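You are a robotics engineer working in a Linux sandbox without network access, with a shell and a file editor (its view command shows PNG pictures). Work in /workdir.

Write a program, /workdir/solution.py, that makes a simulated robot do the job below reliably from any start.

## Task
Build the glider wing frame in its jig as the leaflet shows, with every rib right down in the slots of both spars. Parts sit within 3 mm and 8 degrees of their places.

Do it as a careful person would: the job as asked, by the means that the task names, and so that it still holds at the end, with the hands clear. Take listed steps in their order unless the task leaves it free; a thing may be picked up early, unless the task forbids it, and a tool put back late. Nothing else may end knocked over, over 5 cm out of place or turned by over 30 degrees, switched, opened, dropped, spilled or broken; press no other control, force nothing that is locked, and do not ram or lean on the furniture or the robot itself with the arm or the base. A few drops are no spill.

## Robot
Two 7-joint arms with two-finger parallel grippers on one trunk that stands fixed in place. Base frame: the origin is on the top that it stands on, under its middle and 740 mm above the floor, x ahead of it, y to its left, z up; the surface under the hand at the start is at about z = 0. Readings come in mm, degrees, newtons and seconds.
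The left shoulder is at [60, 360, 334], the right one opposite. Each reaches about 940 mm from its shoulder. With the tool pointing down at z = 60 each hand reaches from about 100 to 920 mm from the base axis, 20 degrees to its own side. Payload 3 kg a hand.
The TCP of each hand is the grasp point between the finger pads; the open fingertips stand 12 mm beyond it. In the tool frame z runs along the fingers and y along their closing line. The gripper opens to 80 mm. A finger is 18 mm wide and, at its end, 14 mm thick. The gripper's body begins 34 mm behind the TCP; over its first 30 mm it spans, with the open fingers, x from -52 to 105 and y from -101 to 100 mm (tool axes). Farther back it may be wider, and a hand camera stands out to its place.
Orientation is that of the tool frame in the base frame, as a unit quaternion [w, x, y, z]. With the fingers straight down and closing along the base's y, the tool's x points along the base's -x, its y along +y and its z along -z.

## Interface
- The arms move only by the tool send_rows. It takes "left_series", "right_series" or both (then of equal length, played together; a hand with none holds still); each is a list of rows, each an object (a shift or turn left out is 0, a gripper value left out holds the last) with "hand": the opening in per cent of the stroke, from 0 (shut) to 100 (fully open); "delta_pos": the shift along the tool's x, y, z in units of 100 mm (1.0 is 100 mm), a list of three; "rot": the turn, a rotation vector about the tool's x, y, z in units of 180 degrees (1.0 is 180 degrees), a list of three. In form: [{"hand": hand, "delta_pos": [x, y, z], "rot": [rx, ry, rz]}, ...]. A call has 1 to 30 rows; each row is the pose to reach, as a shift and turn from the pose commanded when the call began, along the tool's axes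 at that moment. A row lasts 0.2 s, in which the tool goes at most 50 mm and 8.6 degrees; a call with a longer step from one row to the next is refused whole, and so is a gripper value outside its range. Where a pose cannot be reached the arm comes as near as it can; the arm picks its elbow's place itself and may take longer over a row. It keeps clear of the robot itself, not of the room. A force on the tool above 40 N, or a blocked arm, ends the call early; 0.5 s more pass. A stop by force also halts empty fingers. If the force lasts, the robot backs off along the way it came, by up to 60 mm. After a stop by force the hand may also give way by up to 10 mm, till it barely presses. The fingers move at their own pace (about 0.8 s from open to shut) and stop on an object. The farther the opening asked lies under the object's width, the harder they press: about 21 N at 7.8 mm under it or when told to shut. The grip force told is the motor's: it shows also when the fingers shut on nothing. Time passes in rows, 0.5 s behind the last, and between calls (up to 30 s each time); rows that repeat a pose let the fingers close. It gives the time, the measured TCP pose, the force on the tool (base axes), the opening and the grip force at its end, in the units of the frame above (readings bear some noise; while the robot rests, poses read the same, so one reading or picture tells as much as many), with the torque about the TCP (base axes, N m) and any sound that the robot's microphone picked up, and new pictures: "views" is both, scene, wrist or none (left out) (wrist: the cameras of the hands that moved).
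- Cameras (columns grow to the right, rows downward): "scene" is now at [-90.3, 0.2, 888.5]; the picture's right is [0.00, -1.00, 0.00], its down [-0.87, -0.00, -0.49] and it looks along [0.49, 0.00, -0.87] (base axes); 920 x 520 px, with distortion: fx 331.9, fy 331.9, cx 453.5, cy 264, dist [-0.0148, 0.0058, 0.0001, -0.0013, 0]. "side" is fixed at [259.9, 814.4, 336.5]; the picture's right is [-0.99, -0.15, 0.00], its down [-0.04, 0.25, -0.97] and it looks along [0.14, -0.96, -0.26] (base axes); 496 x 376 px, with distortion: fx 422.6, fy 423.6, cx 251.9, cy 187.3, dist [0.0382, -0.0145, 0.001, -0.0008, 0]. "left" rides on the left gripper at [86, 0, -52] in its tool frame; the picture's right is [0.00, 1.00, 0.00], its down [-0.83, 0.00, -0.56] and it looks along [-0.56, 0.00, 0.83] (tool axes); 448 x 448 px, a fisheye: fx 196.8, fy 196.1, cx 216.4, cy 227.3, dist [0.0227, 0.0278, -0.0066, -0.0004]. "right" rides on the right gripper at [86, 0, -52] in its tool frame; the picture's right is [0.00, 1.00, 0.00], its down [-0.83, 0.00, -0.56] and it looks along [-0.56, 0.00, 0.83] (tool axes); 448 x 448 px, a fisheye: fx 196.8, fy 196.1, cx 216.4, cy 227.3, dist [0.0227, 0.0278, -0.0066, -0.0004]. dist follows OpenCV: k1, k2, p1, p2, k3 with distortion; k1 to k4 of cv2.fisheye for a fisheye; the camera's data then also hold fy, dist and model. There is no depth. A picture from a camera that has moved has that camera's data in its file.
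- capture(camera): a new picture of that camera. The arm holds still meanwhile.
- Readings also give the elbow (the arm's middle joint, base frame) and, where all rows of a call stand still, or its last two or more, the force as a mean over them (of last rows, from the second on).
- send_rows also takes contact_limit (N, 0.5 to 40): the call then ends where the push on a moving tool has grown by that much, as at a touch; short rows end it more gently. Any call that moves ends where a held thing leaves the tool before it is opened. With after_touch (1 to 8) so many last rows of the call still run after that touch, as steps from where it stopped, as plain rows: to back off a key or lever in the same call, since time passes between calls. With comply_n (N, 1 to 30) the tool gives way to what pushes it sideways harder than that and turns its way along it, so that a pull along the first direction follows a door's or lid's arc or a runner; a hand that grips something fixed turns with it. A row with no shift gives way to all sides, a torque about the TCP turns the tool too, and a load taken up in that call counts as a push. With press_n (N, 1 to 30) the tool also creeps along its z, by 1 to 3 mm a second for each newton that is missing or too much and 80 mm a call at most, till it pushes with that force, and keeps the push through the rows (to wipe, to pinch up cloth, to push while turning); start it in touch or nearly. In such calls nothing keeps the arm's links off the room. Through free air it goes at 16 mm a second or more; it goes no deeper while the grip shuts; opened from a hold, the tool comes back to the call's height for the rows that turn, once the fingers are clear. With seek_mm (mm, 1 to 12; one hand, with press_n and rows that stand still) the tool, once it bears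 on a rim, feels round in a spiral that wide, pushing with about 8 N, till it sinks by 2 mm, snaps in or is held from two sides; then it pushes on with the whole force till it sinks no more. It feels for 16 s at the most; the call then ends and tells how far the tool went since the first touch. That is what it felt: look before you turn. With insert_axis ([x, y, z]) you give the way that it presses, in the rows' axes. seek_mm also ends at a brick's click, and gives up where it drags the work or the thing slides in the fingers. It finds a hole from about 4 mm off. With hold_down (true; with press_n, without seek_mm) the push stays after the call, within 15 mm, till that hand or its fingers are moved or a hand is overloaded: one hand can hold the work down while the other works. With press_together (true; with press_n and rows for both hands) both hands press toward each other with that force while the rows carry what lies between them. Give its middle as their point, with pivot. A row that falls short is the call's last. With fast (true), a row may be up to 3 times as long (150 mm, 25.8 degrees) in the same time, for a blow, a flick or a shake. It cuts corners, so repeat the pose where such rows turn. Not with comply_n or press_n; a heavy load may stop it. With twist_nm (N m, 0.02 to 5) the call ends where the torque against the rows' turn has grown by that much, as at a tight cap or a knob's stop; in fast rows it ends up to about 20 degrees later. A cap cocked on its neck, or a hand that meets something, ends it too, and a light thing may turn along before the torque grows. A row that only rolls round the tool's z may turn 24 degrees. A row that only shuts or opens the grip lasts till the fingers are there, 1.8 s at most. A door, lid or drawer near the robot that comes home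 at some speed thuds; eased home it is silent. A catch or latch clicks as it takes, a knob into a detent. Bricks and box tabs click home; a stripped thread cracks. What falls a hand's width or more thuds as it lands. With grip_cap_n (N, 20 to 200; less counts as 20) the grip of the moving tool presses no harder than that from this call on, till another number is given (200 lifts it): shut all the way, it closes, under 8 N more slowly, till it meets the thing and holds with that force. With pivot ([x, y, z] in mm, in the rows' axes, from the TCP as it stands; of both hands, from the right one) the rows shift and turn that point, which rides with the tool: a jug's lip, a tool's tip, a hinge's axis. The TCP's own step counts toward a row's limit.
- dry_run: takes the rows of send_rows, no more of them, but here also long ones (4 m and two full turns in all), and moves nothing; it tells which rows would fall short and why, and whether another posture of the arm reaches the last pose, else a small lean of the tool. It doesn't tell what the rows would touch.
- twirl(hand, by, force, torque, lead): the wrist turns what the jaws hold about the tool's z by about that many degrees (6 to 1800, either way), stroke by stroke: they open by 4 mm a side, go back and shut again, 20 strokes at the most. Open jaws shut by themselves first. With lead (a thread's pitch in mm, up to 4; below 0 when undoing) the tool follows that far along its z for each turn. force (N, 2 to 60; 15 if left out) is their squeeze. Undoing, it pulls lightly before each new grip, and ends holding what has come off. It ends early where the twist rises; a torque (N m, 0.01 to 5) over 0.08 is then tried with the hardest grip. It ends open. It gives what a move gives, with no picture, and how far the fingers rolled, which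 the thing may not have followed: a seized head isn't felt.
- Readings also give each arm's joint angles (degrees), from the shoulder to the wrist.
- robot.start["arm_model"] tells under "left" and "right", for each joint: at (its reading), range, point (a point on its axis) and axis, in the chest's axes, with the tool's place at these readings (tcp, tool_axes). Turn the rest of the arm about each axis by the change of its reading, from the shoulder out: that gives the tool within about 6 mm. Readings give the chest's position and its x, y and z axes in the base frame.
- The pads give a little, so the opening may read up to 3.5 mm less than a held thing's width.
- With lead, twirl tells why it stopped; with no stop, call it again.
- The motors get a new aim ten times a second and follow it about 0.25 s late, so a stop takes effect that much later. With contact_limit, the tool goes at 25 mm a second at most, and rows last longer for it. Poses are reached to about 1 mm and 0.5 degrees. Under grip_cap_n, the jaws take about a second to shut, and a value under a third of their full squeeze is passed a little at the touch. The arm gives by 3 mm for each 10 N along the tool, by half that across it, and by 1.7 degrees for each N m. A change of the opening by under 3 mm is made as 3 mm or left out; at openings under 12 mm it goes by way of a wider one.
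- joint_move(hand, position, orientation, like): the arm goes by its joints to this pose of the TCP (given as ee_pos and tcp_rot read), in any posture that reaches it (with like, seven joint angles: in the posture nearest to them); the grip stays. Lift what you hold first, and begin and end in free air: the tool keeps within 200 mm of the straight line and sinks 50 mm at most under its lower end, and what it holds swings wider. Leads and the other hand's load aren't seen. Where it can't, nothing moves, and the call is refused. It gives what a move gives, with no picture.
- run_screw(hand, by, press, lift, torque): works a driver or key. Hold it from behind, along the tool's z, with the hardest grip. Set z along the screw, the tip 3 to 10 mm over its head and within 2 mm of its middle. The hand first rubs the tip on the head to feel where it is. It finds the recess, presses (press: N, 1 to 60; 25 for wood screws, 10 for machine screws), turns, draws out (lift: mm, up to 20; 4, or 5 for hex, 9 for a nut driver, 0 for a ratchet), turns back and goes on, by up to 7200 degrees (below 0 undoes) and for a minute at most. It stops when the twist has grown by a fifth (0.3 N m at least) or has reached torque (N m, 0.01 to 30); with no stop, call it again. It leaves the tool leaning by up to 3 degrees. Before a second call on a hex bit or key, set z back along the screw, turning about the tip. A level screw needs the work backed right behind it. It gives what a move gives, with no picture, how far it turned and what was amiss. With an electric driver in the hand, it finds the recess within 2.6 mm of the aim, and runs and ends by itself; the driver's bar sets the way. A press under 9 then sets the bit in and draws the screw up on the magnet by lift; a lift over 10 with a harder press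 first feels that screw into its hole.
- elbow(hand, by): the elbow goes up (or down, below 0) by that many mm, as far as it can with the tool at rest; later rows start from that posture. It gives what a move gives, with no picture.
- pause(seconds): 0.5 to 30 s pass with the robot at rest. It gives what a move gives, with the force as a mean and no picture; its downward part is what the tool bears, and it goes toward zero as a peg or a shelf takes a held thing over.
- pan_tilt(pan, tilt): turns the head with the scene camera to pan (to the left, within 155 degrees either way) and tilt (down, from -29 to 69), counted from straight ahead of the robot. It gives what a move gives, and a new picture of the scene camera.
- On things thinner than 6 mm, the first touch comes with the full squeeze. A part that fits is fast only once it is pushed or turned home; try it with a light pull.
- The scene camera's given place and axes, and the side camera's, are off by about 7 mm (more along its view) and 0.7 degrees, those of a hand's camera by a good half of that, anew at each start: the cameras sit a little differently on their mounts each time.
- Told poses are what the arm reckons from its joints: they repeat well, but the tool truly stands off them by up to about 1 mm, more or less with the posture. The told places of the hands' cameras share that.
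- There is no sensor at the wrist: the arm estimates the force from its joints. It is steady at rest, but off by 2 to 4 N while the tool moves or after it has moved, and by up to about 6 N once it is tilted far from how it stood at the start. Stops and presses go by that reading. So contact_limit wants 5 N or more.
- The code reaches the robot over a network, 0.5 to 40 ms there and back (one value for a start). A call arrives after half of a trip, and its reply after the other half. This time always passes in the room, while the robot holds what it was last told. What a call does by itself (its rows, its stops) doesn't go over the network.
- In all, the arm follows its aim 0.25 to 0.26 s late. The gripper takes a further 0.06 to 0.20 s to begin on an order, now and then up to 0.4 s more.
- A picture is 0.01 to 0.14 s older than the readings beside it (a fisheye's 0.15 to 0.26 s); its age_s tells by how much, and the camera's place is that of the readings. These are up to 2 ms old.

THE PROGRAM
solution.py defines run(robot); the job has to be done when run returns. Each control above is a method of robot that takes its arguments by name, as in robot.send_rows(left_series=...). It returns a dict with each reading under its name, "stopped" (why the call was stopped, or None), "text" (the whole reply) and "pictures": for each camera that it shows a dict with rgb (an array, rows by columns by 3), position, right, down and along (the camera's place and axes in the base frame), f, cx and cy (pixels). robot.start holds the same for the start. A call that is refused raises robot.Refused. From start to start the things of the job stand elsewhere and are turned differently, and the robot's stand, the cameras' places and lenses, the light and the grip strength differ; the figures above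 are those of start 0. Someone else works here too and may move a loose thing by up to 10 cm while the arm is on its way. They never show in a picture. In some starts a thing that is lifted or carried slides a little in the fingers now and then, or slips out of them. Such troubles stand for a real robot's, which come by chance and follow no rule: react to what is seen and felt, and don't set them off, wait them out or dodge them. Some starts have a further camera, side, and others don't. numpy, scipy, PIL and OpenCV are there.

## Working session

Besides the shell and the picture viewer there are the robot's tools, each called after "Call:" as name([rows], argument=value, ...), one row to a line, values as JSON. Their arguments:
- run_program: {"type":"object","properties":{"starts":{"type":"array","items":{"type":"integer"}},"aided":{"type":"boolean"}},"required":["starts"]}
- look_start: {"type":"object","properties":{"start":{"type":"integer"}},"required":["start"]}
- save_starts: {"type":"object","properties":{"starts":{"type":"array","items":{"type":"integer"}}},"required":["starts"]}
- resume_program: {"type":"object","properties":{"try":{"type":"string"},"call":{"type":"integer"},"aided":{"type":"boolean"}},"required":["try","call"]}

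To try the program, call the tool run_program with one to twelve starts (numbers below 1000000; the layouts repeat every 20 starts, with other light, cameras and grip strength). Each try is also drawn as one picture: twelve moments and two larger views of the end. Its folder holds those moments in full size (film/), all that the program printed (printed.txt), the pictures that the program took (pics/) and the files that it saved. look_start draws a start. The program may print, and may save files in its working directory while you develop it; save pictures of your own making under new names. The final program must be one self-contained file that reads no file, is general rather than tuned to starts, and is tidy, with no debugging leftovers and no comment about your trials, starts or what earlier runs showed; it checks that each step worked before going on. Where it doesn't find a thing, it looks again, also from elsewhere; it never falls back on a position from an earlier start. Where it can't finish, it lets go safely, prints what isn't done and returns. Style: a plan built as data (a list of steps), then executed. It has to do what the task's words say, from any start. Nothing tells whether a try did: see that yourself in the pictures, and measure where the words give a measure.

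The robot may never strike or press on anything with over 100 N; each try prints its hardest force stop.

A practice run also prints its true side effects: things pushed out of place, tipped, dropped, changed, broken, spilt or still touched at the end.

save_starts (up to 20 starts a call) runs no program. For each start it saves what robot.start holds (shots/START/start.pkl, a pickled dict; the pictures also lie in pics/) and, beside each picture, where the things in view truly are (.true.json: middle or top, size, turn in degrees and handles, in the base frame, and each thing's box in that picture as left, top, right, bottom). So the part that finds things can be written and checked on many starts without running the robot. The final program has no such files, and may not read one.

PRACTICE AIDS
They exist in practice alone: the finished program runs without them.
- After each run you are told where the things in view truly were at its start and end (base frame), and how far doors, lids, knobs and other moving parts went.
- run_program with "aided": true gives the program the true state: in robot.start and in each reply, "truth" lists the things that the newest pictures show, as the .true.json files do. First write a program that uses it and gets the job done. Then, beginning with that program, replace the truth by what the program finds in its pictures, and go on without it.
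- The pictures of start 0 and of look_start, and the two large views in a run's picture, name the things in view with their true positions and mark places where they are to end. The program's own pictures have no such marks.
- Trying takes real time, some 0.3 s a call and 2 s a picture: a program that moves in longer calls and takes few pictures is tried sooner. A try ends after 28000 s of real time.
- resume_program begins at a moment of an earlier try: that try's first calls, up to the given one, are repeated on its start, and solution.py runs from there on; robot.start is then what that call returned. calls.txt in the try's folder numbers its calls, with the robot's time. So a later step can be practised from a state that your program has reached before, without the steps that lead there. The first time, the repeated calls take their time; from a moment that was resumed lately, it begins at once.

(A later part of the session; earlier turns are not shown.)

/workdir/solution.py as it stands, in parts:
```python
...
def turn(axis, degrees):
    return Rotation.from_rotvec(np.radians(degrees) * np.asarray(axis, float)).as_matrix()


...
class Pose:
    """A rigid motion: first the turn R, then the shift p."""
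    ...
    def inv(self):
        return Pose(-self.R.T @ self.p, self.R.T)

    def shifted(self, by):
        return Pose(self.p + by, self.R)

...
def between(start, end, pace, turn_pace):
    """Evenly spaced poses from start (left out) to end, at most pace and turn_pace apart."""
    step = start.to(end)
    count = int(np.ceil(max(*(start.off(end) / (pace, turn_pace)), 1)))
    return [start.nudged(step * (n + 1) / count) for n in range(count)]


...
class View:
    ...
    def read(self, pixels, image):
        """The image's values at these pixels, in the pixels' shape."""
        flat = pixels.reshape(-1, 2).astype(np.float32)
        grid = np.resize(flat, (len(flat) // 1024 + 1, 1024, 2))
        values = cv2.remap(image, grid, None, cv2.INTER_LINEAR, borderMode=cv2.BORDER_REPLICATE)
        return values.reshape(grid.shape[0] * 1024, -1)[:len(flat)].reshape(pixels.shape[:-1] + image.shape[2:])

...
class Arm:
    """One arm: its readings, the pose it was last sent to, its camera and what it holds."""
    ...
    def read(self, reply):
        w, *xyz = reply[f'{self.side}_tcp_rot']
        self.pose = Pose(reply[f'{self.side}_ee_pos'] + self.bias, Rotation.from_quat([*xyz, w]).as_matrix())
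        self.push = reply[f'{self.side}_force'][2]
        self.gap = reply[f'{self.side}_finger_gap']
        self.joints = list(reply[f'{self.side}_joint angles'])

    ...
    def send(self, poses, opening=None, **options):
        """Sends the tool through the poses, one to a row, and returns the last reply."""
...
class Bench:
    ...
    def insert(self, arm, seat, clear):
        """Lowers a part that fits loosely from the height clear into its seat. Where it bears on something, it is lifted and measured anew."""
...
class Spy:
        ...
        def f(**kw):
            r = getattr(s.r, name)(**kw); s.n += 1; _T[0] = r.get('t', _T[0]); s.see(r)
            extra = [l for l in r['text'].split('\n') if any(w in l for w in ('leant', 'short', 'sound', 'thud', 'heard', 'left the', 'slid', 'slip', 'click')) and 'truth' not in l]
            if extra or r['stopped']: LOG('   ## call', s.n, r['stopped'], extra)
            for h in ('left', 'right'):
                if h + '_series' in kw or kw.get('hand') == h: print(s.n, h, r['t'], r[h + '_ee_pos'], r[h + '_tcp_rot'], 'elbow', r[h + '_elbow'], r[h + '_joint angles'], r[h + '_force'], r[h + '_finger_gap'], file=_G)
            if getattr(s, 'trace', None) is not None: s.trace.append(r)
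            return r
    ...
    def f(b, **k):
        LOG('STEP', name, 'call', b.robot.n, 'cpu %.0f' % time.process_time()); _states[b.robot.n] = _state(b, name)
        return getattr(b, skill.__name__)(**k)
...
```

```bash
cd /workdir && awk '/STEP right orange/{p=1} p' runs/038_start1/log.txt | grep -v "refine\|grasp" | cut -c1-240 | head -150
```

```text
 128.3 STEP right orange rib into both spars call 77 cpu 14
 148.6   took orange rib gap 5.5 slip [0.63 0.   0.38 0.   0.22 0.  ] call 87
 160.0     press 269,-97 -> 0.2 | 11.3/0 8.1/0 5.1/0 2.1/-0 0.2/3 0.2/10 1.0/-0 | xy [ 0.57 -0.42]
 161.1   level [ 0.65 -0.    0.14  0.    0.22  0.  ]
 163.5   home [254.8 -85.6  39.1][0.  7.8 0. ] gap 5.5 call 99
 172.1     press 255,-86 -> 4.2 | 19.3/-1 17.2/2 14.8/4 12.3/5 9.2/6 8.7/14 4.2/4 4.2/1 | xy [0.45 0.14]
 184.6     press 319,-80 -> 2.1 | 12.5/1 9.2/1 6.6/0 4.6/5 2.1/3 3.9/-1 | xy [-0.05 -0.46]
 196.6     press 252,-80 -> 0.4 | 6.0/-0 3.0/-1 0.9/1 0.8/13 0.5/18 0.4/21 2.2/-2 | xy [ 0.15 -0.15]
 207.7     press 319,-80 -> 0.5 | 1.8/0 0.7/2 0.6/11 0.6/20 0.5/25 2.2/-1 | xy [0.15 0.24]
 209.6 STEP left orange rib into both spars call 139 cpu 18
 228.3   took orange rib gap 5.5 slip [-0.02  0.   -0.03  0.   -0.36  0.  ] call 149
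 242.0     press 270,-13 -> 0.2 | 12.2/0 8.7/0 5.8/0 3.5/1 0.3/0 0.2/10 1.2/-0 | xy [0.08 0.42]
 243.1   level [-0.   -0.   -0.25  0.   -0.36  0.  ]
 245.5   home [255.9 -26.3  39.5][-0.1  8.4 -0.3] gap 5.5 call 161
 254.1     press 256,-26 -> 4.6 | 20.0/-0 16.9/0 15.0/5 12.1/5 9.7/6 6.4/6 4.6/5 5.3/1 | xy [ 0.32 -0.  ]
 267.9     press 319,-20 -> 2.6 | 12.3/0 9.8/1 7.0/0 3.9/0 3.2/1 2.6/4 4.6/-2 | xy [0.27 0.08]
 279.9     press 252,-20 -> 0.8 | 6.7/-0 3.4/0 1.9/4 0.9/10 0.8/19 0.8/21 2.8/-0 | xy [-0.03  0.1 ]
 289.7     press 319,-20 -> 0.9 | 2.6/0 1.1/3 1.0/12 0.9/20 3.0/0 | xy [0.27 0.38]
 291.6 STEP right white rib into both spars call 201 cpu 21
 313.7   took white rib gap 5.5 slip [ 0.45  0.    0.1   0.   -0.01  0.  ] call 211
 325.1     press 269,-157 -> 0.5 | 10.8/-0 8.1/-0 5.4/-0 2.1/0 0.6/3 0.5/8 1.3/-1 | xy [ 0.52 -0.02]
 326.3   level [ 0.49 -0.   -0.4  -0.   -0.01 -0.  ]
 328.6   home [ 254.9 -145.    39.5][ 0.1  8.  -0. ] gap 5.5 call 223
 337.3     press 255,-145 -> 5.4 | 19.0/-1 17.1/3 15.6/5 13.1/6 10.2/7 7.1/6 5.4/7 5.4/-1 | xy [ 0.05 -0.22]
 349.7     press 318,-140 -> 2.3 | 12.7/0 9.5/1 6.4/1 3.2/1 2.3/1 4.2/0 | xy [0.73 0.74]
 361.9     press 251,-140 -> 0.2 | 6.3/-1 3.4/-0 1.5/3 0.4/8 0.3/15 0.2/21 2.0/-2 | xy [ 0.63 -0.45]
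 374.5     press 318,-140 -> 0.2 | 2.3/0 0.7/3 0.2/9 0.2/17 0.2/20 0.2/22 1.8/-0 | xy [ 0.63 -0.56]
 376.4 STEP left white rib into both spars call 264 cpu 24
 398.7   took white rib gap 5.5 slip [-0.45  0.    0.22  0.   -0.01  0.  ] call 274
 410.1     press 270,47 -> 0.1 | 11.6/0 8.5/0 4.6/-1 2.6/-0 0.2/3 0.1/9 1.0/-0 | xy [0.49 0.22]
 411.3   level [-0.44 -0.    0.16 -0.   -0.01 -0.  ]
 413.6   home [254.5  34.1  38.9][-0.1  8.  -0.2] gap 5.5 call 286
 423.2     press 255,34 -> 10.7 | 19.6/-1 17.9/2 16.4/8 15.0/11 13.1/13 12.5/15 11.3/18 10.7/18 11.0/0 | xy [0.35 0.72]
 428.6     press 253,34 -> 9.2 | 10.9/5 10.8/12 9.5/16 9.2/18 9.5/1 | xy [0.75 0.82]
 433.0     press 256,34 -> 9.0 | 9.4/8 9.3/14 9.0/19 9.3/1 | xy [-0.85  0.73]
 437.4     press 255,36 -> 9.1 | 9.3/8 9.2/16 9.1/18 9.4/1 | xy [0.65 0.42]
 442.9     press 255,33 -> 9.1 | 9.5/2 9.3/11 9.1/17 9.1/20 9.5/0 | xy [0.35 1.92]
 448.5     press 252,34 -> 8.9 | 9.3/4 9.1/10 8.9/18 8.9/21 9.3/-1 | xy [2.15 0.62]
 454.0     press 258,34 -> 8.5 | 9.1/8 8.7/16 8.7/16 8.5/20 8.8/-1 | xy [-0.95  0.63]
 460.7     press 250,34 -> 5.8 | 9.0/4 8.5/10 7.7/16 6.7/16 5.8/16 6.1/1 | xy [4.15 0.62]
 473.1     press 319,40 -> 2.3 | 12.7/0 9.7/0 7.0/2 3.9/1 2.3/2 4.3/-1 | xy [-0.6   0.08]
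 485.1     press 252,40 -> 0.8 | 6.6/0 3.2/-0 2.9/7 2.4/12 0.9/18 0.8/22 3.2/-1 | xy [-0.3  0.6]
 495.2     press 319,40 -> 0.9 | 2.5/0 1.2/4 1.1/12 0.9/21 2.1/-1 | xy [-0.    0.48]
 497.1 STEP right blue rib into both spars call 367 cpu 28
 519.3   took blue rib gap 5.5 slip [ 0.24  0.   -0.18  0.   -0.14  0.  ] call 377
 533.8     press 270,-217 -> -0.4 | 11.9/1 9.4/-0 5.5/-0 3.0/-0 -0.0/0 -0.3/7 -0.4/8 -0.4/10 -0.1/-0 | xy [ 0.4  -0.22]
 534.9   level [ 0.19  0.    0.26 -0.   -0.14 -0.  ]
 537.3   home [ 255.3 -205.2   39.1][0.  8.1 0.2] gap 5.5 call 391
 547.6     press 255,-205 -> 4.5 | 19.2/0 17.3/3 16.7/8 15.0/11 12.6/14 10.5/14 9.2/14 8.1/14 4.5/10 4.8/2 | xy [-0.   -0.06]
 560.0     press 318,-200 -> 1.8 | 12.4/-1 9.7/0 8.3/4 7.8/6 1.8/4 3.7/-2 | xy [-0.9   0.14]
 572.2     press 251,-200 -> 0.5 | 6.7/0 3.7/1 2.6/6 0.7/9 0.6/16 0.5/21 2.7/-0 | xy [-0.2  -0.65]
 584.8     press 318,-200 -> 0.4 | 2.1/-0 0.6/4 0.5/10 0.4/18 0.4/20 0.4/22 2.0/-2 | xy [ 0.4  -1.06]
 586.7 STEP left blue rib into both spars call 434 cpu 31
 607.9   took blue rib gap 5.5 slip [ 0.26  0.    0.29  0.   -0.01  0.  ] call 445
 620.9     press 270,107 -> 0.3 | 11.3/-0 8.9/-1 5.5/-1 2.3/-1 0.5/1 0.3/6 0.3/11 1.1/-2 | xy [0.42 0.72]
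 622.0   level [ 0.29 -0.    0.02  0.   -0.01  0.  ]
 624.3   home [254.3  94.6  39.4][-0.  8.  0.] gap 5.5 call 458
 635.8     press 254,95 -> 5.0 | 19.4/-0 18.4/3 16.9/7 15.0/11 13.5/14 12.0/14 10.4/13 8.7/13 6.4/13 5.0/13 5.2/-0 | xy [0.25 0.47]
 646.2    !! moved main spar [255.0, -55.0, 21.0] -90.0 -> [256.0, -55.0, 22.0] -90.0 8
 646.2    !! moved wing rib [287.0, -206.0, 24.0] -90.0 -> [288.0, -205.0, 27.0] -90.0 3
 646.2    !! moved wing rib [295.0, -25.0, 24.0] -90.0 -> [296.0, -25.0, 27.0] -90.0 2
 647.5    !! moved main spar [256.0, -55.0, 22.0] -90.0 -> [256.0, -55.0, 19.0] -90.0 4
 647.5    !! moved wing rib [288.0, -205.0, 27.0] -90.0 -> [287.0, -205.0, 23.0] -90.0 1
 648.2     press 319,100 -> 3.0 | 12.3/1 9.7/2 6.8/3 4.5/6 3.0/6 4.9/1 | xy [-0.08  0.28]
 660.2     press 252,100 -> 1.7 | 6.9/1 3.6/1 2.5/6 1.8/12 1.8/19 1.7/22 3.6/1 | xy [-0.38  1.  ]
 671.6     press 319,100 -> 0.9 | 3.1/1 2.8/7 2.6/14 1.3/15 0.9/22 2.9/-1 | xy [0.42 0.58]
 683.9     press 252,100 -> 1.3 | 2.3/-0 1.6/5 1.5/12 1.3/20 1.3/28 1.3/30 2.9/-1 | xy [0.02 1.  ]
 696.5     press 319,100 -> 1.0 | 1.8/1 1.4/8 1.3/15 1.1/23 1.1/27 1.0/30 2.3/0 | xy [0.12 0.98]
 698.4 STEP every rib right down call 521 cpu 34
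 716.2     press 251,-200 -> 0.8 | 4.0/0 1.1/2 0.9/7 0.8/14 0.9/18 0.8/23 2.7/-1 | xy [ 0.5  -1.05]
 728.0     press 318,-200 -> -0.5 | 4.0/-0 1.6/3 1.2/9 0.5/12 -0.5/15 -0.4/21 1.5/-1 | xy [ 3.5  -0.46]
 739.2     press 251,-140 -> 0.3 | 3.8/-0 0.9/-0 0.4/5 0.3/13 0.3/21 1.9/-1 | xy [ 0.23 -0.85]
 751.1     press 318,-140 -> 0.1 | 4.2/0 0.5/1 0.3/8 0.2/16 0.2/18 0.1/24 2.2/-1 | xy [ 0.43 -0.26]
 762.3     press 252,-80 -> 0.2 | 3.5/-1 0.7/-1 0.4/4 0.3/13 0.2/21 2.4/-2 | xy [-0.25 -0.05]
 774.1     press 319,-80 -> 0.3 | 3.7/-0 0.8/-1 0.4/8 0.4/16 0.4/19 0.3/22 2.1/-2 | xy [ 0.25 -0.16]
 786.7    ## call 594 stopped in row 1 (left hand): the force on the tool passed its limit at 40 N (the readings are from after the stop); the commanded pose is now the measured one []
 786.7     press 252,-20 -> -0.0 | 5.1/1 1.6/1 0.2/6 0.3/15 -0.0/20 -0.0/22 0.5/1 | xy [ 1.78 -0.85]
 797.4     press 319,-20 -> 0.4 | 3.7/0 0.7/-0 0.4/5 0.4/14 0.4/23 1.8/-2 | xy [-0.02 -1.26]
 808.7     press 252,40 -> 0.2 | 4.5/-0 0.9/1 0.7/10 0.2/17 0.2/21 2.2/-2 | xy [ 0.6  -0.55]
 819.3     press 319,40 -> 0.2 | 3.8/-0 0.8/-0 0.5/10 0.4/16 0.2/22 1.0/-1 | xy [ 0.3  -0.36]
 829.4    ## call 631 stopped in row 1 (left hand): the force on the tool passed its limit at 40 N (the readings are from after the stop); the commanded pose is now the measured one []
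 829.4     press 252,100 -> 0.6 | 3.4/-0 1.0/0 0.7/13 0.6/20 1.0/-0 | xy [ 0.73 -1.05]
 840.3    ## call 640 stopped in row 1 (left hand): the force on the tool passed its limit at 40 N (the readings are from after the stop); the commanded pose is now the measured one []
 840.3     press 319,100 -> 0.2 | 5.1/1 1.9/2 0.4/9 0.3/20 0.2/23 0.5/1 | xy [ 0.13 -0.26]
 842.1 STEP carbon tube into the notches call 642 cpu 35
 857.2    ## call 649 stopped in row 5 (left hand): the force on the tool changed by as much as was asked; the commanded pose now lies on the row's line, as far along as the tool got []
 857.2 TROUBLE the left hand did not arrive (stopped in row 5 (left hand): the force on the tool changed by as much as was asked; the commanded pose now lies on the row's line, as far along as the tool got)
 864.7   stock carbon tube [(421.0, -67.0, -90), (22.0, 26.0, -2), (415.0, -265.0, 86), (829.0, 341.0, 57)]
 864.7   stock servo saddle [(628.0, -328.0, -46), (853.0, -358.0, 45), (790.0, -358.0, -45)]
 864.7 STEP carbon tube into the notches call 653 cpu 38
 878.4    ## call 659 stopped in row 5 (left hand): the force on the tool changed by as much as was asked; the commanded pose now lies on the row's line, as far along as the tool got []
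 878.4 TROUBLE the left hand did not arrive (stopped in row 5 (left hand): the force on the tool changed by as much as was asked; the commanded pose now lies on the row's line, as far along as the tool got)
 887.8   stock carbon tube [(421.0, -67.0, -90), (430.0, -256.0, -88), (343.0, -454.0, -81), (415.0, 116.0, -86)]
 887.8   stock servo saddle [(625.0, -328.0, -30), (496.0, -148.0, -60), (802.0, -385.0, -45), (502.0, 38.0, 50)]
 887.8 STEP carbon tube into the notches call 665 cpu 42
 903.6    ## call 671 stopped in row 5 (left hand): the force on the tool changed by as much as was asked; the commanded pose now lies on the row's line, as far along as the tool got []
 903.6 TROUBLE the left hand did not arrive (stopped in row 5 (left hand): the force on the tool changed by as much as was asked; the commanded pose now lies on the row's line, as far along as the tool got)
 912.8   stock carbon tube [(421.0, -64.0, -90), (424.0, -253.0, 86), (343.0, -454.0, -82), (829.0, 347.0, 72)]
 912.8   stock servo saddle [(628.0, -328.0, -30), (805.0, -373.0, 39), (499.0, -148.0, -40), (505.0, 41.0, 50)]
 912.8 STEP carbon tube into the notches call 677 cpu 46
 928.5    ## call 683 stopped in row 5 (left hand): the force on the tool changed by as much as was asked; the commanded pose now lies on the row's line, as far along as the tool got []
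 928.5 TROUBLE the left hand did not arrive (stopped in row 5 (left hand): the force on the tool changed by as much as was asked; the commanded pose now lies on the row's line, as far along as the tool got)
 928.5 STEP hands clear call 683 cpu 48
 934.6 END cpu 48
```

```bash
cd /workdir && python - <<'E'
import re,numpy as np
np.set_printoptions(suppress=True,precision=1,linewidth=200)
for run,calls in (('038_start19',(100,163,226)),('038_start1',(99,161,223,286,391,458))):
    T={}
    for l in open(f'runs/{run}/trace.txt'):
        n=int(l.split()[0]); a=[np.array(eval(x)) for x in re.findall(r'\[[^\]]*\]',l)]
        T[n]=a
    for c in calls:
        print(run,c)
        f0=T[c+1][4]
        for n in range(c,c+(34 if c in(226,) else 10)):
            if n in T: print('  ',n,T[n][0],T[n][4]-f0)
E
```

```text
038_start19 100
   100 [254.4 -85.1  66.6] [ 0.7  1.5 -1.5]
   101 [255.4 -85.   60.7] [0. 0. 0.]
   102 [255.3 -85.   57.8] [-0.1  1.7 -0.1]
   103 [255.  -85.2  55.6] [1.6 1.3 3.1]
   104 [256.  -85.3  53.8] [0.4 2.3 6.7]
   105 [255.5 -85.6  51.6] [1.  2.8 7.6]
   106 [254.8 -85.5  48.8] [1.6 3.  7.1]
   107 [255.  -85.6  48.4] [ 0.   4.1 13.7]
   108 [256.  -85.6  45.3] [2.3 1.4 7.7]
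   109 [256.2 -85.3  44.8] [ 1.6  1.2 -1.2]
038_start19 163
   163 [255.7 -24.4  66.5] [ 0.2 -0.8 -1.1]
   164 [253.9 -25.2  60.5] [0. 0. 0.]
   165 [254.2 -25.2  57.8] [ 0.1 -0.3  0.4]
   166 [254.4 -25.1  56.2] [-0.3 -0.5  3.6]
   167 [254.3 -25.3  54.1] [ 0.2 -0.6  6. ]
   168 [254.8 -25.   51.6] [ 0.3 -0.7  8.2]
   169 [254.1 -25.2  48.7] [-0.1 -0.7  7.7]
   170 [254.3 -25.1  47.2] [ 0.1 -1.9 11.4]
   171 [254.1 -25.1  43.2] [-0.4 -1.   6.2]
   172 [254.2 -24.9  43.4] [-1.2 -0.5  0.5]
038_start19 226
   226 [ 253.5 -145.1   66.8] [-1.5  0.5  0.4]
   227 [ 256.4 -145.2   61.3] [0. 0. 0.]
   228 [ 256.2 -145.8   58.3] [-0.3  1.4  0.5]
   229 [ 256.4 -145.7   56.1] [-0.2  2.2  1.8]
   230 [ 256.4 -145.9   55.1] [-1.5  3.2  8.1]
   231 [ 256.7 -146.5   53.3] [0.6 2.5 8.3]
   232 [ 256.9 -146.4   51.1] [-0.4  2.  12.8]
   233 [ 256.9 -146.5   50.9] [-1.2  3.6 17.1]
   234 [ 256.3 -146.5   50.3] [ 0.5  3.4 18. ]
   235 [ 256.4 -146.5   50.4] [0.2 0.6 1.9]
   236 [ 255.8 -145.4   50.7] [ 2.7 -0.6 -0.1]
   237 [ 256.  -145.5   50.2] [2.1 2.3 6.3]
   238 [ 255.9 -146.    50.1] [ 2.7  3.8 11.7]
   239 [ 255.9 -146.5   48.7] [ 2.3  5.4 15.1]
   240 [ 255.9 -146.7   48.6] [ 1.3  5.2 18.9]
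   241 [ 256.  -146.7   48.8] [0.4 2.3 1.4]
   242 [ 256.7 -146.2   48.8] [-2.9  1.2  0.2]
   243 [ 257.  -146.2   48.6] [-5.5  1.7  7.7]
   244 [ 257.1 -146.4   48.5] [-7.   4.9 15.7]
   245 [ 257.1 -146.5   48.5] [-7.5  5.7 18.3]
   246 [ 256.8 -146.5   48.8] [-1.5  1.6  1. ]
   247 [ 256.6 -146.    49.2] [-0.6 -4.6  0.4]
   248 [ 256.4 -146.    48.7] [ 0.4 -3.7  3. ]
   249 [ 256.5 -145.9   48.6] [-0.7 -3.7  9.6]
   250 [ 256.6 -145.9   48.5] [-2.3 -0.5 17.7]
   251 [ 256.6 -146.    48.5] [-2.7  0.7 20.3]
   252 [ 256.6 -146.1   48.8] [0.  0.8 0.5]
   253 [ 256.7 -146.9   49. ] [ 1.2  2.2 -0.5]
   254 [ 256.7 -147.    48.8] [-0.3  4.8  7.1]
   255 [ 256.7 -147.1   48.8] [ 0.6  7.1 13.8]
   256 [ 256.7 -147.2   48.7] [ 0.  11.2 18. ]
   257 [ 256.6 -147.1   49. ] [ 0.6  2.5 -0.4]
   258 [ 255.5 -146.    49.5] [ 4.4  0.3 -1.1]
   259 [ 255.4 -146.1   49.1] [6.2 1.2 4.2]
038_start1 99
   99 [254.2 -85.4  67.3] [-1.6  0.  -1.1]
   100 [255.  -85.5  61.3] [0. 0. 0.]
   101 [254.9 -85.3  58.4] [ 0.1  0.  -0.6]
   102 [255.2 -85.2  56.3] [-0.1  1.3  2.5]
   103 [255.3 -85.6  53.9] [0.5 1.3 4.3]
   104 [255.1 -85.5  51.4] [0.6 1.6 5.1]
   105 [254.7 -85.7  48.3] [-0.4  2.7  5.5]
   106 [255.1 -85.9  47.8] [-1.8  5.5 14. ]
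   107 [255.3 -85.5  43.3] [1.5 1.1 4.3]
   108 [255.2 -85.4  43.3] [0.2 0.5 1.1]
038_start1 161
   161 [255.7 -24.9  67.6] [-0.1  0.2  0.3]
   162 [256.3 -25.8  61.6] [0. 0. 0.]
   163 [256.2 -26.1  59.4] [-0.3  0.2 -0.4]
   164 [256.9 -25.1  56.3] [-0.8  0.2  0.2]
   165 [257.1 -25.   54.4] [-0.4 -0.6  4.8]
   166 [257.  -25.4  51.5] [-0.3  0.7  4.8]
   167 [256.8 -25.5  49.1] [0.4 1.3 5.7]
   168 [256.6 -25.6  45.8] [0.6 0.4 5.7]
   169 [257.  -25.6  44. ] [0.9 2.  4.6]
   170 [256.8 -25.3  44.7] [1.3 0.8 1.4]
038_start1 223
   223 [ 254.3 -144.4   67.9] [ 0.7 -2.4 -0.5]
   224 [ 254.4 -144.8   61.4] [0. 0. 0.]
   225 [ 255.5 -144.9   58.6] [-0.9 -0.4 -0.7]
   226 [ 254.6 -145.3   56.7] [ 0.6 -0.2  3.3]
   227 [ 255.2 -145.3   55.2] [-0.4 -0.9  5.1]
   228 [ 254.9 -145.4   52.7] [0.9 0.  6.4]
   229 [ 255.  -145.    49.8] [ 1.  -2.1  7.1]
   230 [ 255.  -145.2   46.7] [ 0.6 -2.3  6.5]
   231 [ 254.9 -145.2   45. ] [ 0.6 -1.4  6.9]
   232 [ 255.  -145.1   45. ] [ 0.3 -1.7 -0.9]
038_start1 286
   286 [256.4  35.5  67.2] [ 0.5 -0.3 -0.3]
   287 [255.2  34.6  61.1] [0. 0. 0.]
   288 [255.   34.3  58.3] [-0.6  1.2 -0.8]
   289 [255.2  35.5  56.6] [-0.5  1.3  1.9]
   290 [255.9  35.5  55.1] [-2.9  0.7  7.5]
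   291 [255.9  35.6  53.7] [-2.8 -0.7 10.6]
   292 [256.1  35.5  51.8] [-3.3  0.6 13.1]
   293 [255.8  35.4  51.2] [-2.  -0.3 15.3]
   294 [255.7  35.4  50. ] [-1.9 -0.7 17.5]
   295 [255.7  35.5  49.4] [-1.9 -0.8 18.1]
038_start1 391
   391 [ 254.3 -204.9   66.7] [ 0.3 -0.4 -0.2]
   392 [ 255.4 -205.    61.3] [0. 0. 0.]
   393 [ 254.9 -205.2   58.3] [ 0.2 -0.2  0.5]
   394 [ 255.  -205.6   56.4] [ 0.  -0.5  3.4]
   395 [ 255.5 -205.5   55.8] [-0.7  0.2  7.6]
   396 [ 255.8 -205.7   54.1] [-1.1  1.2 10.7]
   397 [ 255.8 -205.5   51.7] [ 0.3  1.8 13.7]
   398 [ 255.7 -205.7   49.6] [ 0.3  1.9 13.9]
   399 [ 255.9 -205.6   48.3] [ 0.2  2.  14. ]
   400 [ 255.5 -205.6   47.2] [ 0.7  2.2 14.3]
038_start1 458
   458 [255.4  95.9  67.4] [ 1.2  0.6 -0.9]
   459 [255.5  94.8  61.5] [0. 0. 0.]
   460 [254.7  95.2  58.6] [ 0.1  0.1 -0.3]
   461 [254.8  95.6  57.6] [-0.6  0.3  3.5]
   462 [255.   95.3  56.1] [-0.5  0.   6.7]
   463 [255.2  95.5  54.2] [-1.2 -0.9 11.1]
   464 [255.4  95.6  52.7] [-1.3 -1.7 13.9]
   465 [255.7  95.7  51.2] [-0.2 -2.6 13.9]
   466 [255.6  95.8  49.6] [ 0.3 -1.9 13.4]
   467 [255.8  95.6  47.9] [ 0.2 -0.3 13. ]
```

```bash
cd /workdir && for r in 035_start0 035_start8 036_start1 036_start12 036_start14 036_start19 037_start19; do echo == $r; awk '/STEP .* rib into/{print $3,$4; f=0} /  home/{f=1} /press/{if(f){print "    ",$0; f=0}} /STEP every/{exit}' runs/$r/log.txt | cut -c1-200; done
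```

```text
== 035_start0
       83.3     press 316,-54 -> 0.1 | 11.4/0 8.5/-0 5.7/0 3.4/0 0.4/2 0.1/10 0.1/13 0.8/-1 | xy [ 0.21 -0.06]
      124.9     press 254,-54 -> 0.0 | 11.1/0 8.2/0 4.2/-1 2.2/-1 0.0/2 0.0/10 0.0/13 0.0/0 | xy [ 0.37 -0.12]
right orange
      169.3     press 253,-85 -> 5.7 | 18.8/-1 16.8/2 15.1/5 13.0/7 10.2/7 7.2/7 5.7/7 6.1/-2 | xy [ 0.14 -0.29]
left orange
      243.0     press 252,-26 -> 6.0 | 19.3/-1 17.9/5 14.8/6 13.0/6 9.4/6 6.0/6 6.8/-2 | xy [0.11 0.23]
right white
      316.5     press 254,-145 -> 8.6 | 19.8/-0 18.6/1 16.4/5 13.9/6 11.5/8 9.1/9 8.7/17 8.6/19 9.7/-2 | xy [ 0.6  -0.47]
      368.9     press 254,-145 -> 5.8 | 20.2/-0 17.3/-0 14.4/-1 10.3/-2 8.0/-2 5.8/-1 6.8/-1 | xy [-0.26  0.03]
left white
      441.2     press 253,34 -> 5.5 | 19.6/-0 17.6/3 15.7/5 13.6/10 11.5/10 8.9/12 5.5/10 6.5/0 | xy [0.26 0.59]
right blue
      513.1     press 254,-205 -> 8.4 | 19.3/-0 17.0/2 15.9/6 14.8/9 12.7/11 10.8/12 8.5/13 8.4/18 8.8/0 | xy [ 0.17 -0.9 ]
left blue
      598.3     press 254,94 -> 5.5 | 18.0/1 17.0/4 15.6/7 13.1/10 10.7/11 8.0/11 5.5/11 5.7/1 | xy [0.15 0.49]
== 035_start8
       85.0     press 317,-104 -> -0.2 | 10.6/1 8.0/1 4.5/2 1.7/2 -0.2/5 -0.2/12 -0.2/14 -0.2/2 | xy [ 0.19 -0.49]
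      137.9     press 255,-105 -> 0.3 | 11.4/-0 8.3/-0 5.6/-1 2.8/0 0.3/4 0.3/11 0.3/14 0.8/1 | xy [ 0.37 -0.11]
right orange
      181.2     press 254,-135 -> 5.5 | 19.1/1 17.3/3 15.0/5 13.1/8 10.0/8 6.4/8 5.5/8 6.0/0 | xy [ 0.48 -0.31]
left orange
      259.2     press 253,-76 -> 6.0 | 18.9/2 17.7/8 14.2/6 11.6/7 9.8/12 6.0/7 5.8/2 | xy [-0.08  0.11]
right white
      331.4     press 255,-195 -> 11.0 | 19.7/4 17.8/6 14.7/6 12.0/6 11.1/11 11.0/18 11.2/1 | xy [ 0.16 -0.51]
left white
      422.2     press 253,-16 -> 10.1 | 20.1/-2 18.2/2 16.6/4 15.0/10 12.4/11 10.6/13 10.2/18 10.1/21 10.9/-2 | xy [0.11 0.44]
right blue
      508.2     press 254,-255 -> 5.6 | 18.3/0 16.7/2 16.0/7 13.4/7 11.3/10 9.1/11 7.5/13 5.6/14 5.9/2 | xy [ 0.29 -0.65]
left blue
      644.4     press 254,44 -> 9.2 | 19.1/-0 16.8/4 16.1/10 14.2/14 12.8/14 10.7/14 9.3/14 9.2/20 9.5/2 | xy [0.47 0.57]
      691.5     press 254,43 -> 8.7 | 19.6/-0 16.7/-1 13.8/1 10.9/2 9.1/6 8.8/15 8.7/18 9.5/-0 | xy [0.29 0.35]
== 036_start1
       82.7     press 317,-55 -> 0.2 | 10.8/0 7.8/0 4.9/1 1.7/1 0.2/4 0.2/12 0.2/17 0.3/1 | xy [-0.   -0.23]
      121.8     press 255,-55 -> 0.2 | 11.1/0 7.9/0 5.2/1 2.2/1 0.3/5 0.2/14 0.3/1 | xy [ 0.14 -0.07]
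right orange
      164.8     press 252,-85 -> 6.0 | 18.9/0 18.2/6 15.2/6 11.8/6 8.6/5 6.0/5 6.0/0 | xy [-0.36 -0.28]
left orange
      239.8     press 252,-26 -> 4.2 | 18.6/-1 16.5/3 13.3/4 11.2/5 9.6/8 6.4/5 4.2/6 4.3/0 | xy [-0.43 -0.23]
right white
      308.7     press 252,-146 -> 5.7 | 18.2/2 16.1/4 14.2/6 11.3/8 8.3/8 5.7/8 5.8/1 | xy [ 0.16 -0.18]
left white
      384.0     press 251,34 -> 10.2 | 19.4/-1 18.2/4 16.1/6 14.7/11 12.1/14 10.9/13 10.5/15 10.2/22 10.8/0 | xy [0.09 0.68]
right blue
      483.2     press 253,-204 -> 9.0 | 19.9/0 17.6/3 16.6/6 16.1/10 13.7/11 11.1/11 9.5/14 9.4/17 9.0/19 9.3/-0 | xy [ 0.35 -0.83]
left blue
      595.4     press 252,94 -> 9.7 | 18.0/0 17.7/5 16.4/9 15.4/14 14.0/14 11.8/14 10.3/14 9.9/16 9.7/21 10.1/1 | xy [0.45 1.03]
== 036_start12
       82.1     press 317,-55 -> 0.1 | 10.4/-0 7.8/0 4.4/-0 2.4/0 0.2/5 0.2/10 0.1/13 0.1/0 | xy [ 0.2  -0.54]
      121.3     press 255,-54 -> 0.0 | 10.1/0 7.4/-0 4.5/-1 1.8/-1 0.0/4 0.0/13 0.0/-1 | xy [ 0.12 -0.29]
right orange
      165.4     press 252,-86 -> 5.6 | 20.7/0 17.9/1 15.8/4 13.6/7 11.7/8 9.1/8 8.9/15 5.6/8 5.8/-1 | xy [ 0.64 -0.01]
left orange
      239.4     press 252,-25 -> 3.5 | 19.8/0 16.8/2 14.7/4 11.8/5 9.3/5 8.3/11 3.5/4 3.6/-0 | xy [ 0.43 -0.09]
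right white
      311.5     press 253,-145 -> 6.0 | 17.8/-0 16.6/2 14.5/4 13.3/8 10.5/9 7.0/9 6.0/9 6.2/0 | xy [-0.1  -0.66]
left white
      385.4     press 253,35 -> 4.3 | 19.0/0 17.4/2 14.5/5 12.7/7 9.3/6 6.4/6 4.3/3 4.4/1 | xy [0.11 0.13]
right blue
      460.9     press 253,-205 -> 6.0 | 18.2/0 16.9/4 15.4/8 14.1/9 11.2/10 8.3/10 6.0/10 6.0/1 | xy [ 0.14 -0.45]
left blue
      538.4     press 255,95 -> 12.7 | 21.6/3 20.8/8 18.0/8 15.5/8 12.9/10 12.7/18 12.7/19 13.8/-1 | xy [0.47 0.61]
      582.6     press 254,94 -> 10.7 | 20.1/0 17.3/1 14.8/1 12.4/2 11.2/6 10.9/14 10.7/18 11.1/0 | xy [0.83 1.26]
      626.7     press 253,94 -> 10.2 | 20.2/1 17.1/1 13.8/0 11.5/2 11.2/6 10.4/15 10.3/18 10.2/20 10.6/2 | xy [0.96 0.92]
== 036_start14
       81.8     press 317,-105 -> -0.2 | 12.2/0 8.6/1 6.3/1 2.8/1 -0.0/1 -0.2/8 -0.2/13 0.9/1 | xy [ 0.24 -0.02]
      123.5     press 255,-105 -> 0.1 | 10.8/-1 7.6/-1 4.7/-1 0.9/-1 0.1/4 0.1/11 0.1/14 0.1/1 | xy [ 0.26 -0.38]
right orange
right orange
      191.5     press 252,-135 -> 5.9 | 19.7/1 17.5/2 15.3/5 13.3/7 10.1/7 7.2/8 5.9/8 5.9/2 | xy [ 0.16 -0.09]
left orange
      270.3     press 251,-75 -> 6.0 | 19.6/0 17.2/0 14.8/8 13.2/8 10.4/10 7.2/9 6.0/10 6.7/1 | xy [ 0.33 -0.05]
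right white
      344.0     press 253,-194 -> 5.4 | 18.5/0 17.4/3 16.6/7 14.6/10 12.8/13 10.7/14 8.5/13 6.4/14 5.4/14 5.6/1 | xy [ 0.08 -0.4 ]
left white
      419.1     press 251,-15 -> 5.6 | 19.3/1 17.2/3 16.8/11 14.6/11 11.9/11 10.6/15 9.8/18 5.6/11 5.8/2 | xy [-0.54  0.21]
right blue
      494.7     press 254,-255 -> 5.3 | 17.8/1 17.1/6 15.4/9 13.7/12 10.6/11 8.8/12 6.6/10 5.3/10 5.5/0 | xy [ 0.24 -0.49]
left blue
      572.0     press 252,45 -> 5.9 | 19.6/2 19.4/10 13.1/-1 10.8/2 6.7/1 6.6/3 6.3/5 5.9/7 6.2/-1 | xy [-1.04  0.73]
== 036_start19
       84.1     press 316,-56 -> 0.3 | 10.7/0 7.8/0 5.3/0 1.4/1 0.3/3 0.3/12 0.3/14 0.8/1 | xy [ 0.12 -0.19]
      125.2     press 254,-55 -> -0.1 | 10.8/-0 8.3/-1 4.8/-0 1.8/-1 -0.1/4 -0.1/13 -0.1/1 | xy [ 0.1  -0.26]
right orange
      169.9     press 252,-85 -> 8.8 | 19.2/1 17.0/3 15.2/5 13.0/10 10.0/9 9.0/13 8.8/18 8.8/20 8.8/3 | xy [ 0.58 -0.41]
left orange
      252.0     press 252,-25 -> 11.2 | 20.3/3 18.3/8 15.3/8 12.6/8 11.2/12 11.2/22 11.2/0 | xy [0.19 0.34]
      286.7     press 250,-25 -> 4.7 | 18.5/0 16.3/2 13.4/2 10.8/3 10.3/10 6.5/7 4.7/6 4.7/-0 | xy [-0.3  -0.07]
right white
      358.6     press 252,-145 -> 5.7 | 19.4/0 17.5/4 15.9/7 15.2/10 13.3/14 11.6/15 11.1/14 8.8/14 8.2/17 5.7/14 6.0/1 | xy [ 0.02 -0.51]
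left white
      436.9     press 252,34 -> 10.1 | 19.0/2 18.6/10 17.1/13 15.3/13 13.1/13 11.5/13 10.2/16 10.1/19 10.6/1 | xy [0.6  0.03]
      477.2     press 252,35 -> 10.0 | 19.4/0 16.7/1 13.6/1 10.7/1 10.3/8 10.1/15 10.0/19 10.3/0 | xy [0.26 0.57]
      517.7     press 250,35 -> 10.6 | 19.0/0 16.9/1 13.5/1 11.7/4 10.7/10 10.7/16 10.6/19 11.1/-1 | xy [0.83 0.64]
right blue
      617.3     press 252,-205 -> 8.1 | 20.0/0 16.8/3 14.9/5 13.6/8 12.5/12 10.3/11 8.4/14 8.4/17 8.1/18 8.4/2 | xy [ 0.65 -0.99]
left blue
      699.6     press 251,95 -> 9.7 | 19.6/-1 17.9/2 16.9/7 15.5/12 13.8/11 11.2/11 9.9/16 9.7/18 10.1/0 | xy [0.06 0.8 ]
== 037_start19
left white
```

```bash
cd /workdir && wc -l dev/e20.py dev/e24.py dev/e28.py dev/x1.py; cat dev/x1.py | head -60; for r in 016 018 020 021 022 023 024; do echo == $r; ls runs/${r}_start0 | tr '\n' ' '; wc -l runs/${r}_start0/printed.txt; done; cat runs/037_start19/log.txt | cut -c1-220 | head -40
```

```text
  22 dev/e20.py
  35 dev/e24.py
  27 dev/e28.py
  11 dev/x1.py
  95 total

def _ins(self, arm, seat, clear, depth, good, force):
    home = self.line_up(arm, seat, clear + 8); kind = arm.kind; h0 = arm.held; f0 = arm.push
    for h in (22, 19, 16, 13, 10, 8, 6, 4):
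        arm.send(between(arm.aim, home.shifted(h * Z), 1.5, 8))
        view = arm.look(); frame = self.fitted()
        pose, share = refine(kind.shape, arm.pose * arm.held, [view], frame, (1, 0.4, 0.7, 0.5, 1, 0.3)); arm.held = arm.pose.inv() * pose
        sp, s2 = refine(MAIN_SPAR.shape, self.jig * self.seated[1][1], [view], [(kind.shape, pose)] + frame[2:], (0.5, 1, 0.1, 3, 0.1, 0.2))
        LOG('XX', h, 'F %.0f' % (arm.push - f0), 'tool', (arm.pose.p - home.p).round(1), 'held', h0.to(arm.held).round(1), '%.2f' % share, 'rib', _p(pose), 'spar@10', sp((0, 0, 10)).round(1), 'tilt %.1f' % np.degrees(sp.R[0, 2]))
    raise SystemExit
Bench.insert = _ins
== 016
calls.txt film film.png pics printed.txt solution.py 36 runs/016_start0/printed.txt
== 018
calls.txt film film.png pics printed.txt solution.py 24 runs/018_start0/printed.txt
== 020
calls.txt film film.png pics printed.txt solution.py 23 runs/020_start0/printed.txt
== 021
calls.txt film film.png printed.txt solution.py 47 runs/021_start0/printed.txt
== 022
calls.txt film film.png pics printed.txt solution.py 19 runs/022_start0/printed.txt
== 023
calls.txt film film.png pics pics.pkl printed.txt solution.py 19 runs/023_start0/printed.txt
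== 024
calls.txt film film.png pics printed.txt solution.py 36 runs/024_start0/printed.txt
   0.0 STEP left white rib into both spars call 0 cpu 1
 408.5     refine white rib v [0] [ 313.8 -308.2   10. ][ 0.1  0.  -2.9] step [ 0.26 -0.42  0.49  0.08  0.01  1.  ] share 0.45
 408.5     refine white rib v [0] [ 377.3 -316.2    4.1][  0.  -0. 180.] step [ 0.13  0.15 -0.08  0.01 -0.    0.03] share 0.33
 408.5     refine white rib v [0] [ 333.1 -310.1    7.8][-0.1 -0.  -0.8] step [ 0.03  0.15  0.34 -0.09 -0.04  0.17] share 0.89
 408.5     refine white rib v [0] [ 395.2 -309.2    1.3][  -0.     0.  -176.5] step [ 0.14 -0.28 -0.   -0.05  0.    0.05] share 0.35
 408.5     refine white rib v [0] [ 403.1 -308.7    1.7][   0.    -0.  -171.5] step [ 0.75 -0.41 -0.39  0.03 -0.01  0.53] share 0.39
 408.5     refine white rib v [0] [ 343.  -314.6   -0.2][-0.   0.   2.9] step [-0.33  0.11  0.03 -0.02  0.   -0.62] share 0.37
 408.5     grasp ('[ 333.1 -310.1   37.8][ 0.  14.  -0.8]', 20)
 414.7     refine white rib v [1] [ 333.1 -311.     7.8][-0.  -0.  -0.9] step [-0.01  0.08 -0.    0.05 -0.    0.01] share 0.88
 414.7     grasp ('[ 333.1 -311.    37.8][ 0.  14.  -0.9]', 20)
 421.8   took white rib gap 5.6 slip [0.23 0.   0.1  0.   0.22 0.  ] call 10
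 427.9     refine white rib v [2] [255.1  34.8  36.7][ 0.  -6.  -0.4] step [ 0.03 -0.31 -0.08  0.25 -0.15 -0.34] share 0.82
 427.9     refine white rib v [2] [250.1  35.   39.4][ -0.1 -13.   -0.1] step [ 0.09 -0.13 -0.03  0.09 -0.12 -0.09] share 0.59
 427.9     refine frame v [2] [254.4 -56.4   9.5][ 0.   0.  -0.6] step [ 0.1  -1.55  0.46  0.   -0.   -0.27] share 0.57
 427.9   home [251.9  34.   39.2][-0.3  7.9 -0.4] gap 5.6 call 13
 430.3     refine white rib v [3] [256.   33.5  31.8][ 0.1 -6.2 -0.6] step [ 0.04 -0.04 -0.09  0.03 -0.23 -0.22] share 0.84
 430.3     refine main spar v [3] [254.4 -55.4   9. ][ 2.  -0.  89.3] step [-0.49 -0.14 -0.    1.98 -0.05 -0.3 ] share 0.70
 430.3 XX 22 F -1 tool [ 0.6 -0.1 22.4] held [ 0.  -0.  -0.1  0.  -0.2 -0.2] 0.84 rib [256.   33.5  31.8][ 0.1 -6.2 -0.6] spar@10 [254.7 -55.4  19. ] tilt 2.0
 432.4     refine white rib v [4] [255.8  33.5  28.6][ 0.1 -6.4 -0.7] step [ 0.01 -0.02 -0.12 -0.   -0.15 -0.08] share 0.83
 432.4     refine main spar v [4] [254.2 -55.    9. ][ 1.5 -0.1 89.3] step [-0.13  0.04 -0.    1.46 -0.06 -0.3 ] share 0.63
 432.4 XX 19 F -2 tool [ 0.4 -0.1 19.3] held [ 0.1 -0.1 -0.2  0.  -0.4 -0.3] 0.83 rib [255.8  33.5  28.6][ 0.1 -6.4 -0.7] spar@10 [254.5 -55.   19. ] tilt 1.5
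 434.4     refine white rib v [5] [256.4  33.6  27.8][ 0.3 -6.6 -0.7] step [ 0.11  0.01 -0.13 -0.02 -0.12 -0.02] share 0.84
 434.4     refine main spar v [5] [254.3 -54.8   9. ][ 2.  -0.1 89.4] step [ 0.07 -0.06 -0.    1.99 -0.06 -0.26] share 0.62
 434.4 XX 16 F 6 tool [ 0.8 -0.1 18.6] held [ 0.2 -0.  -0.3  0.  -0.5 -0.3] 0.84 rib [256.4  33.6  27.8][ 0.3 -6.6 -0.7] spar@10 [254.7 -54.8  19. ] tilt 2.0
 436.5     refine white rib v [6] [256.4  33.9  26.9][ 0.3 -6.7 -0.7] step [ 0.09 -0.   -0.13 -0.03 -0.11  0.  ] share 0.83
 436.5     refine main spar v [6] [254.4 -54.8   9. ][ 1.1 -0.1 89.3] step [ 0.03 -0.12  0.    1.09 -0.07 -0.31] share 0.61
 436.5 XX 13 F 10 tool [ 0.7  0.2 17.9] held [ 0.3 -0.1 -0.5 -0.  -0.6 -0.3] 0.83 rib [256.4  33.9  26.9][ 0.3 -6.7 -0.7] spar@10 [254.6 -54.9  19. ] tilt 1.1
 438.4     refine white rib v [7] [256.6  34.   23.6][ 0.2 -6.9 -0.8] step [-0.01  0.01 -0.05 -0.03 -0.08 -0.05] share 0.84
 438.4     refine main spar v [7] [254.2 -55.    9. ][ 0.9 -0.1 89.4] step [-0.09  0.05  0.    0.88 -0.07 -0.26] share 0.63
 438.4 XX 10 F 10 tool [ 0.9  0.3 14.6] held [ 0.2 -0.  -0.5 -0.1 -0.7 -0.4] 0.84 rib [256.6  34.   23.6][ 0.2 -6.9 -0.8] spar@10 [254.4 -55.   19. ] tilt 0.9
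 440.2     refine white rib v [8] [256.5  34.   21.5][ 0.1 -7.  -0.9] step [ 0.02 -0.02  0.03 -0.02 -0.01 -0.04] share 0.84
 440.2     refine main spar v [8] [254.2 -55.1   9. ][ 0.4 -0.1 89.4] step [-0.22  0.07 -0.    0.43 -0.06 -0.26] share 0.64
 440.2 XX 8 F 11 tool [ 0.7  0.4 12.5] held [ 0.3 -0.1 -0.5 -0.1 -0.7 -0.4] 0.84 rib [256.5  34.   21.5][ 0.1 -7.  -0.9] spar@10 [254.3 -55.1  19. ] tilt 0.4
 442.1     refine white rib v [9] [256.6  34.1  19.8][ 0.2 -7.  -0.9] step [-0.02 -0.    0.01 -0.03 -0.01 -0.03] share 0.85
 442.1     refine main spar v [9] [254.3 -55.1   9. ][ 0.4 -0.1 89.3] step [-0.22 -0.07 -0.    0.4  -0.07 -0.32] share 0.68
 442.1 XX 6 F 11 tool [ 0.9  0.4 10.8] held [ 0.2 -0.1 -0.5 -0.1 -0.7 -0.4] 0.85 rib [256.6  34.1  19.8][ 0.2 -7.  -0.9] spar@10 [254.4 -55.1  19. ] tilt 0.4
 444.0     refine white rib v [10] [256.8  34.5  18.5][ 0.2 -7.1 -0.9] step [-0.02 -0.02  0.02 -0.03 -0.01 -0.01] share 0.87
 444.0     refine main spar v [10] [254.3 -55.3   9. ][-0.3 -0.1 89.3] step [-0.43  0.   -0.01 -0.32 -0.05 -0.34] share 0.75
 444.0 XX 4 F 15 tool [1.  0.8 9.4] held [ 0.2 -0.1 -0.5 -0.1 -0.7 -0.4] 0.87 rib [256.8  34.5  18.5][ 0.2 -7.1 -0.9] spar@10 [254.2 -55.3  19. ] tilt -0.3
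 444.0 END cpu 4
```

```bash
cd /workdir && cat > dev/xp.py <<'E'
# python dev/xp.py "[(dx,dy,pitch,goal,force),...]"
import sys; sys.path.insert(0,'/workdir/dev'); import mk
open('/workdir/solution.py','w').write(mk.src('d')+'''
np.set_printoptions(suppress=True, precision=1, linewidth=220)
def run(robot):
    class R:
        start=robot.start
    arm=Arm.__new__(Arm); arm.robot,arm.side,arm.sign,arm.bias,arm.kind=robot,'left',1,np.zeros(3),None
    arm.read(robot.start); arm.aim=arm.pose
    home=Pose((256.2,-145.8,39.2),Rotation.from_euler('xyz',(0,7.8,-0.3),degrees=True).as_matrix()@turn(Y,180))
    notch=Pose((255.9,-145.8,9))
    F=open('log.txt','w')
    for dx,dy,pitch,goal,force in %s:
        h=(notch*Pose(R=turn(Y,pitch+6))*notch.inv()*home).shifted((dx,dy,0))
        arm.send(between(arm.aim,h.shifted(23*Z),3,3)+[h.shifted(23*Z)]); r=arm.send([h.shifted(21.5*Z)]*3); f0=np.array(r['left_force'])
        print('dx,dy,pitch',dx,dy,pitch,'at',arm.pose.p-h.p,file=F); out=[]
        z=21.5
        while z>goal-12:
            z-=1.5; r=arm.send([h.shifted((z+.7)*Z),h.shifted(z*Z)]); f=np.array(r['left_force'])-f0; d=arm.pose.p-h.p
            out.append('%%.1f/%%.0f(%%.0f,%%.0f)'%%(d[2],f[2],f[0],f[1]))
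            if f[2]>force or d[2]<goal or r['stopped']: break
        print('  down',' '.join(out),'xy',d[:2],file=F); out=[]
        z=d[2]
        def tr():
            r=arm.send([arm.aim],views='scene'); return [(t['name'][:4],t['centre'],t['tilt']) for t in r['truth'] if ('spar' in t['name'] or 'rib' in t['name']) and abs(t['centre'][1]+90)<80]
        print('  ',tr(),file=F)
        while z<24:
            z+=2.5; r=arm.send([h.shifted((z-1)*Z),h.shifted(z*Z)]); f=np.array(r['left_force'])-f0; d=arm.pose.p-h.p
            out.append('%%.1f/%%.0f'%%(d[2],f[2]))
        print('  up',' '.join(out),tr(),file=F,flush=True)
'''%sys.argv[1])
E
python dev/xp.py "[(-2,0,-6,6,25),(-2,0,-6,6,25),(0,0,-6,6,25)]"
```

```text
(no output)
```

Call:
resume_program(try="038_start19", call=226, aided=true)

```text
start 19: the program ran to its end; ended at 407 s after 80 calls; force stops 0; side effects: wg rib white0 is still touched; picture: runs/039_start19/film.png
truly, at the start (base frame, mm): main spar middle [521.0, -55.0, 20.0], turned -90.0 degrees; rear spar middle [485.0, -55.0, 17.0], turned -90.0 degrees; wing rib middle [367.0, 290.0, 22.0], turned -90.0 degrees; wing rib middle [375.0, 245.0, 24.0], turned -90.0 degrees; wing rib middle [371.0, 200.0, 23.0], turned -90.0 degrees; wing rib middle [371.0, -310.0, 23.0], turned -90.0 degrees; wing rib middle [367.0, -355.0, 22.0], turned -90.0 degrees; wing rib middle [375.0, -400.0, 24.0], turned -90.0 degrees; carbon tube middle [449.0, -55.0, 14.0], turned -90.0 degrees; servo saddle middle [625.0, -228.0, 20.0], turned 13.0 degrees; leaflet middle [647.0, 44.0, 133.0], turned -90.0 degrees; balsa carton middle [500.0, 420.0, 30.0], turned 0.0 degrees; film carton middle [500.0, -530.0, 30.0], turned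 -180.0 degrees
truly, at the end (base frame, mm): main spar middle [256.0, -56.0, 36.0], turned -90.0 degrees; rear spar middle [317.0, -56.0, 22.0], turned -90.0 degrees; wing rib middle [367.0, 290.0, 22.0], turned -90.0 degrees; wing rib middle [296.0, -86.0, 37.0], turned -90.0 degrees; wing rib middle [290.0, -145.0, 53.0], turned -90.0 degrees; wing rib middle [371.0, -310.0, 23.0], turned -90.0 degrees; wing rib middle [367.0, -355.0, 22.0], turned -90.0 degrees; wing rib middle [295.0, -25.0, 41.0], turned -90.0 degrees; carbon tube middle [449.0, -55.0, 14.0], turned -90.0 degrees; servo saddle middle [625.0, -228.0, 20.0], turned 13.0 degrees; film carton middle [500.0, -530.0, 30.0], turned -180.0 degrees; leaflet middle [647.0, 44.0, 133.0], turned -90.0 degrees
```

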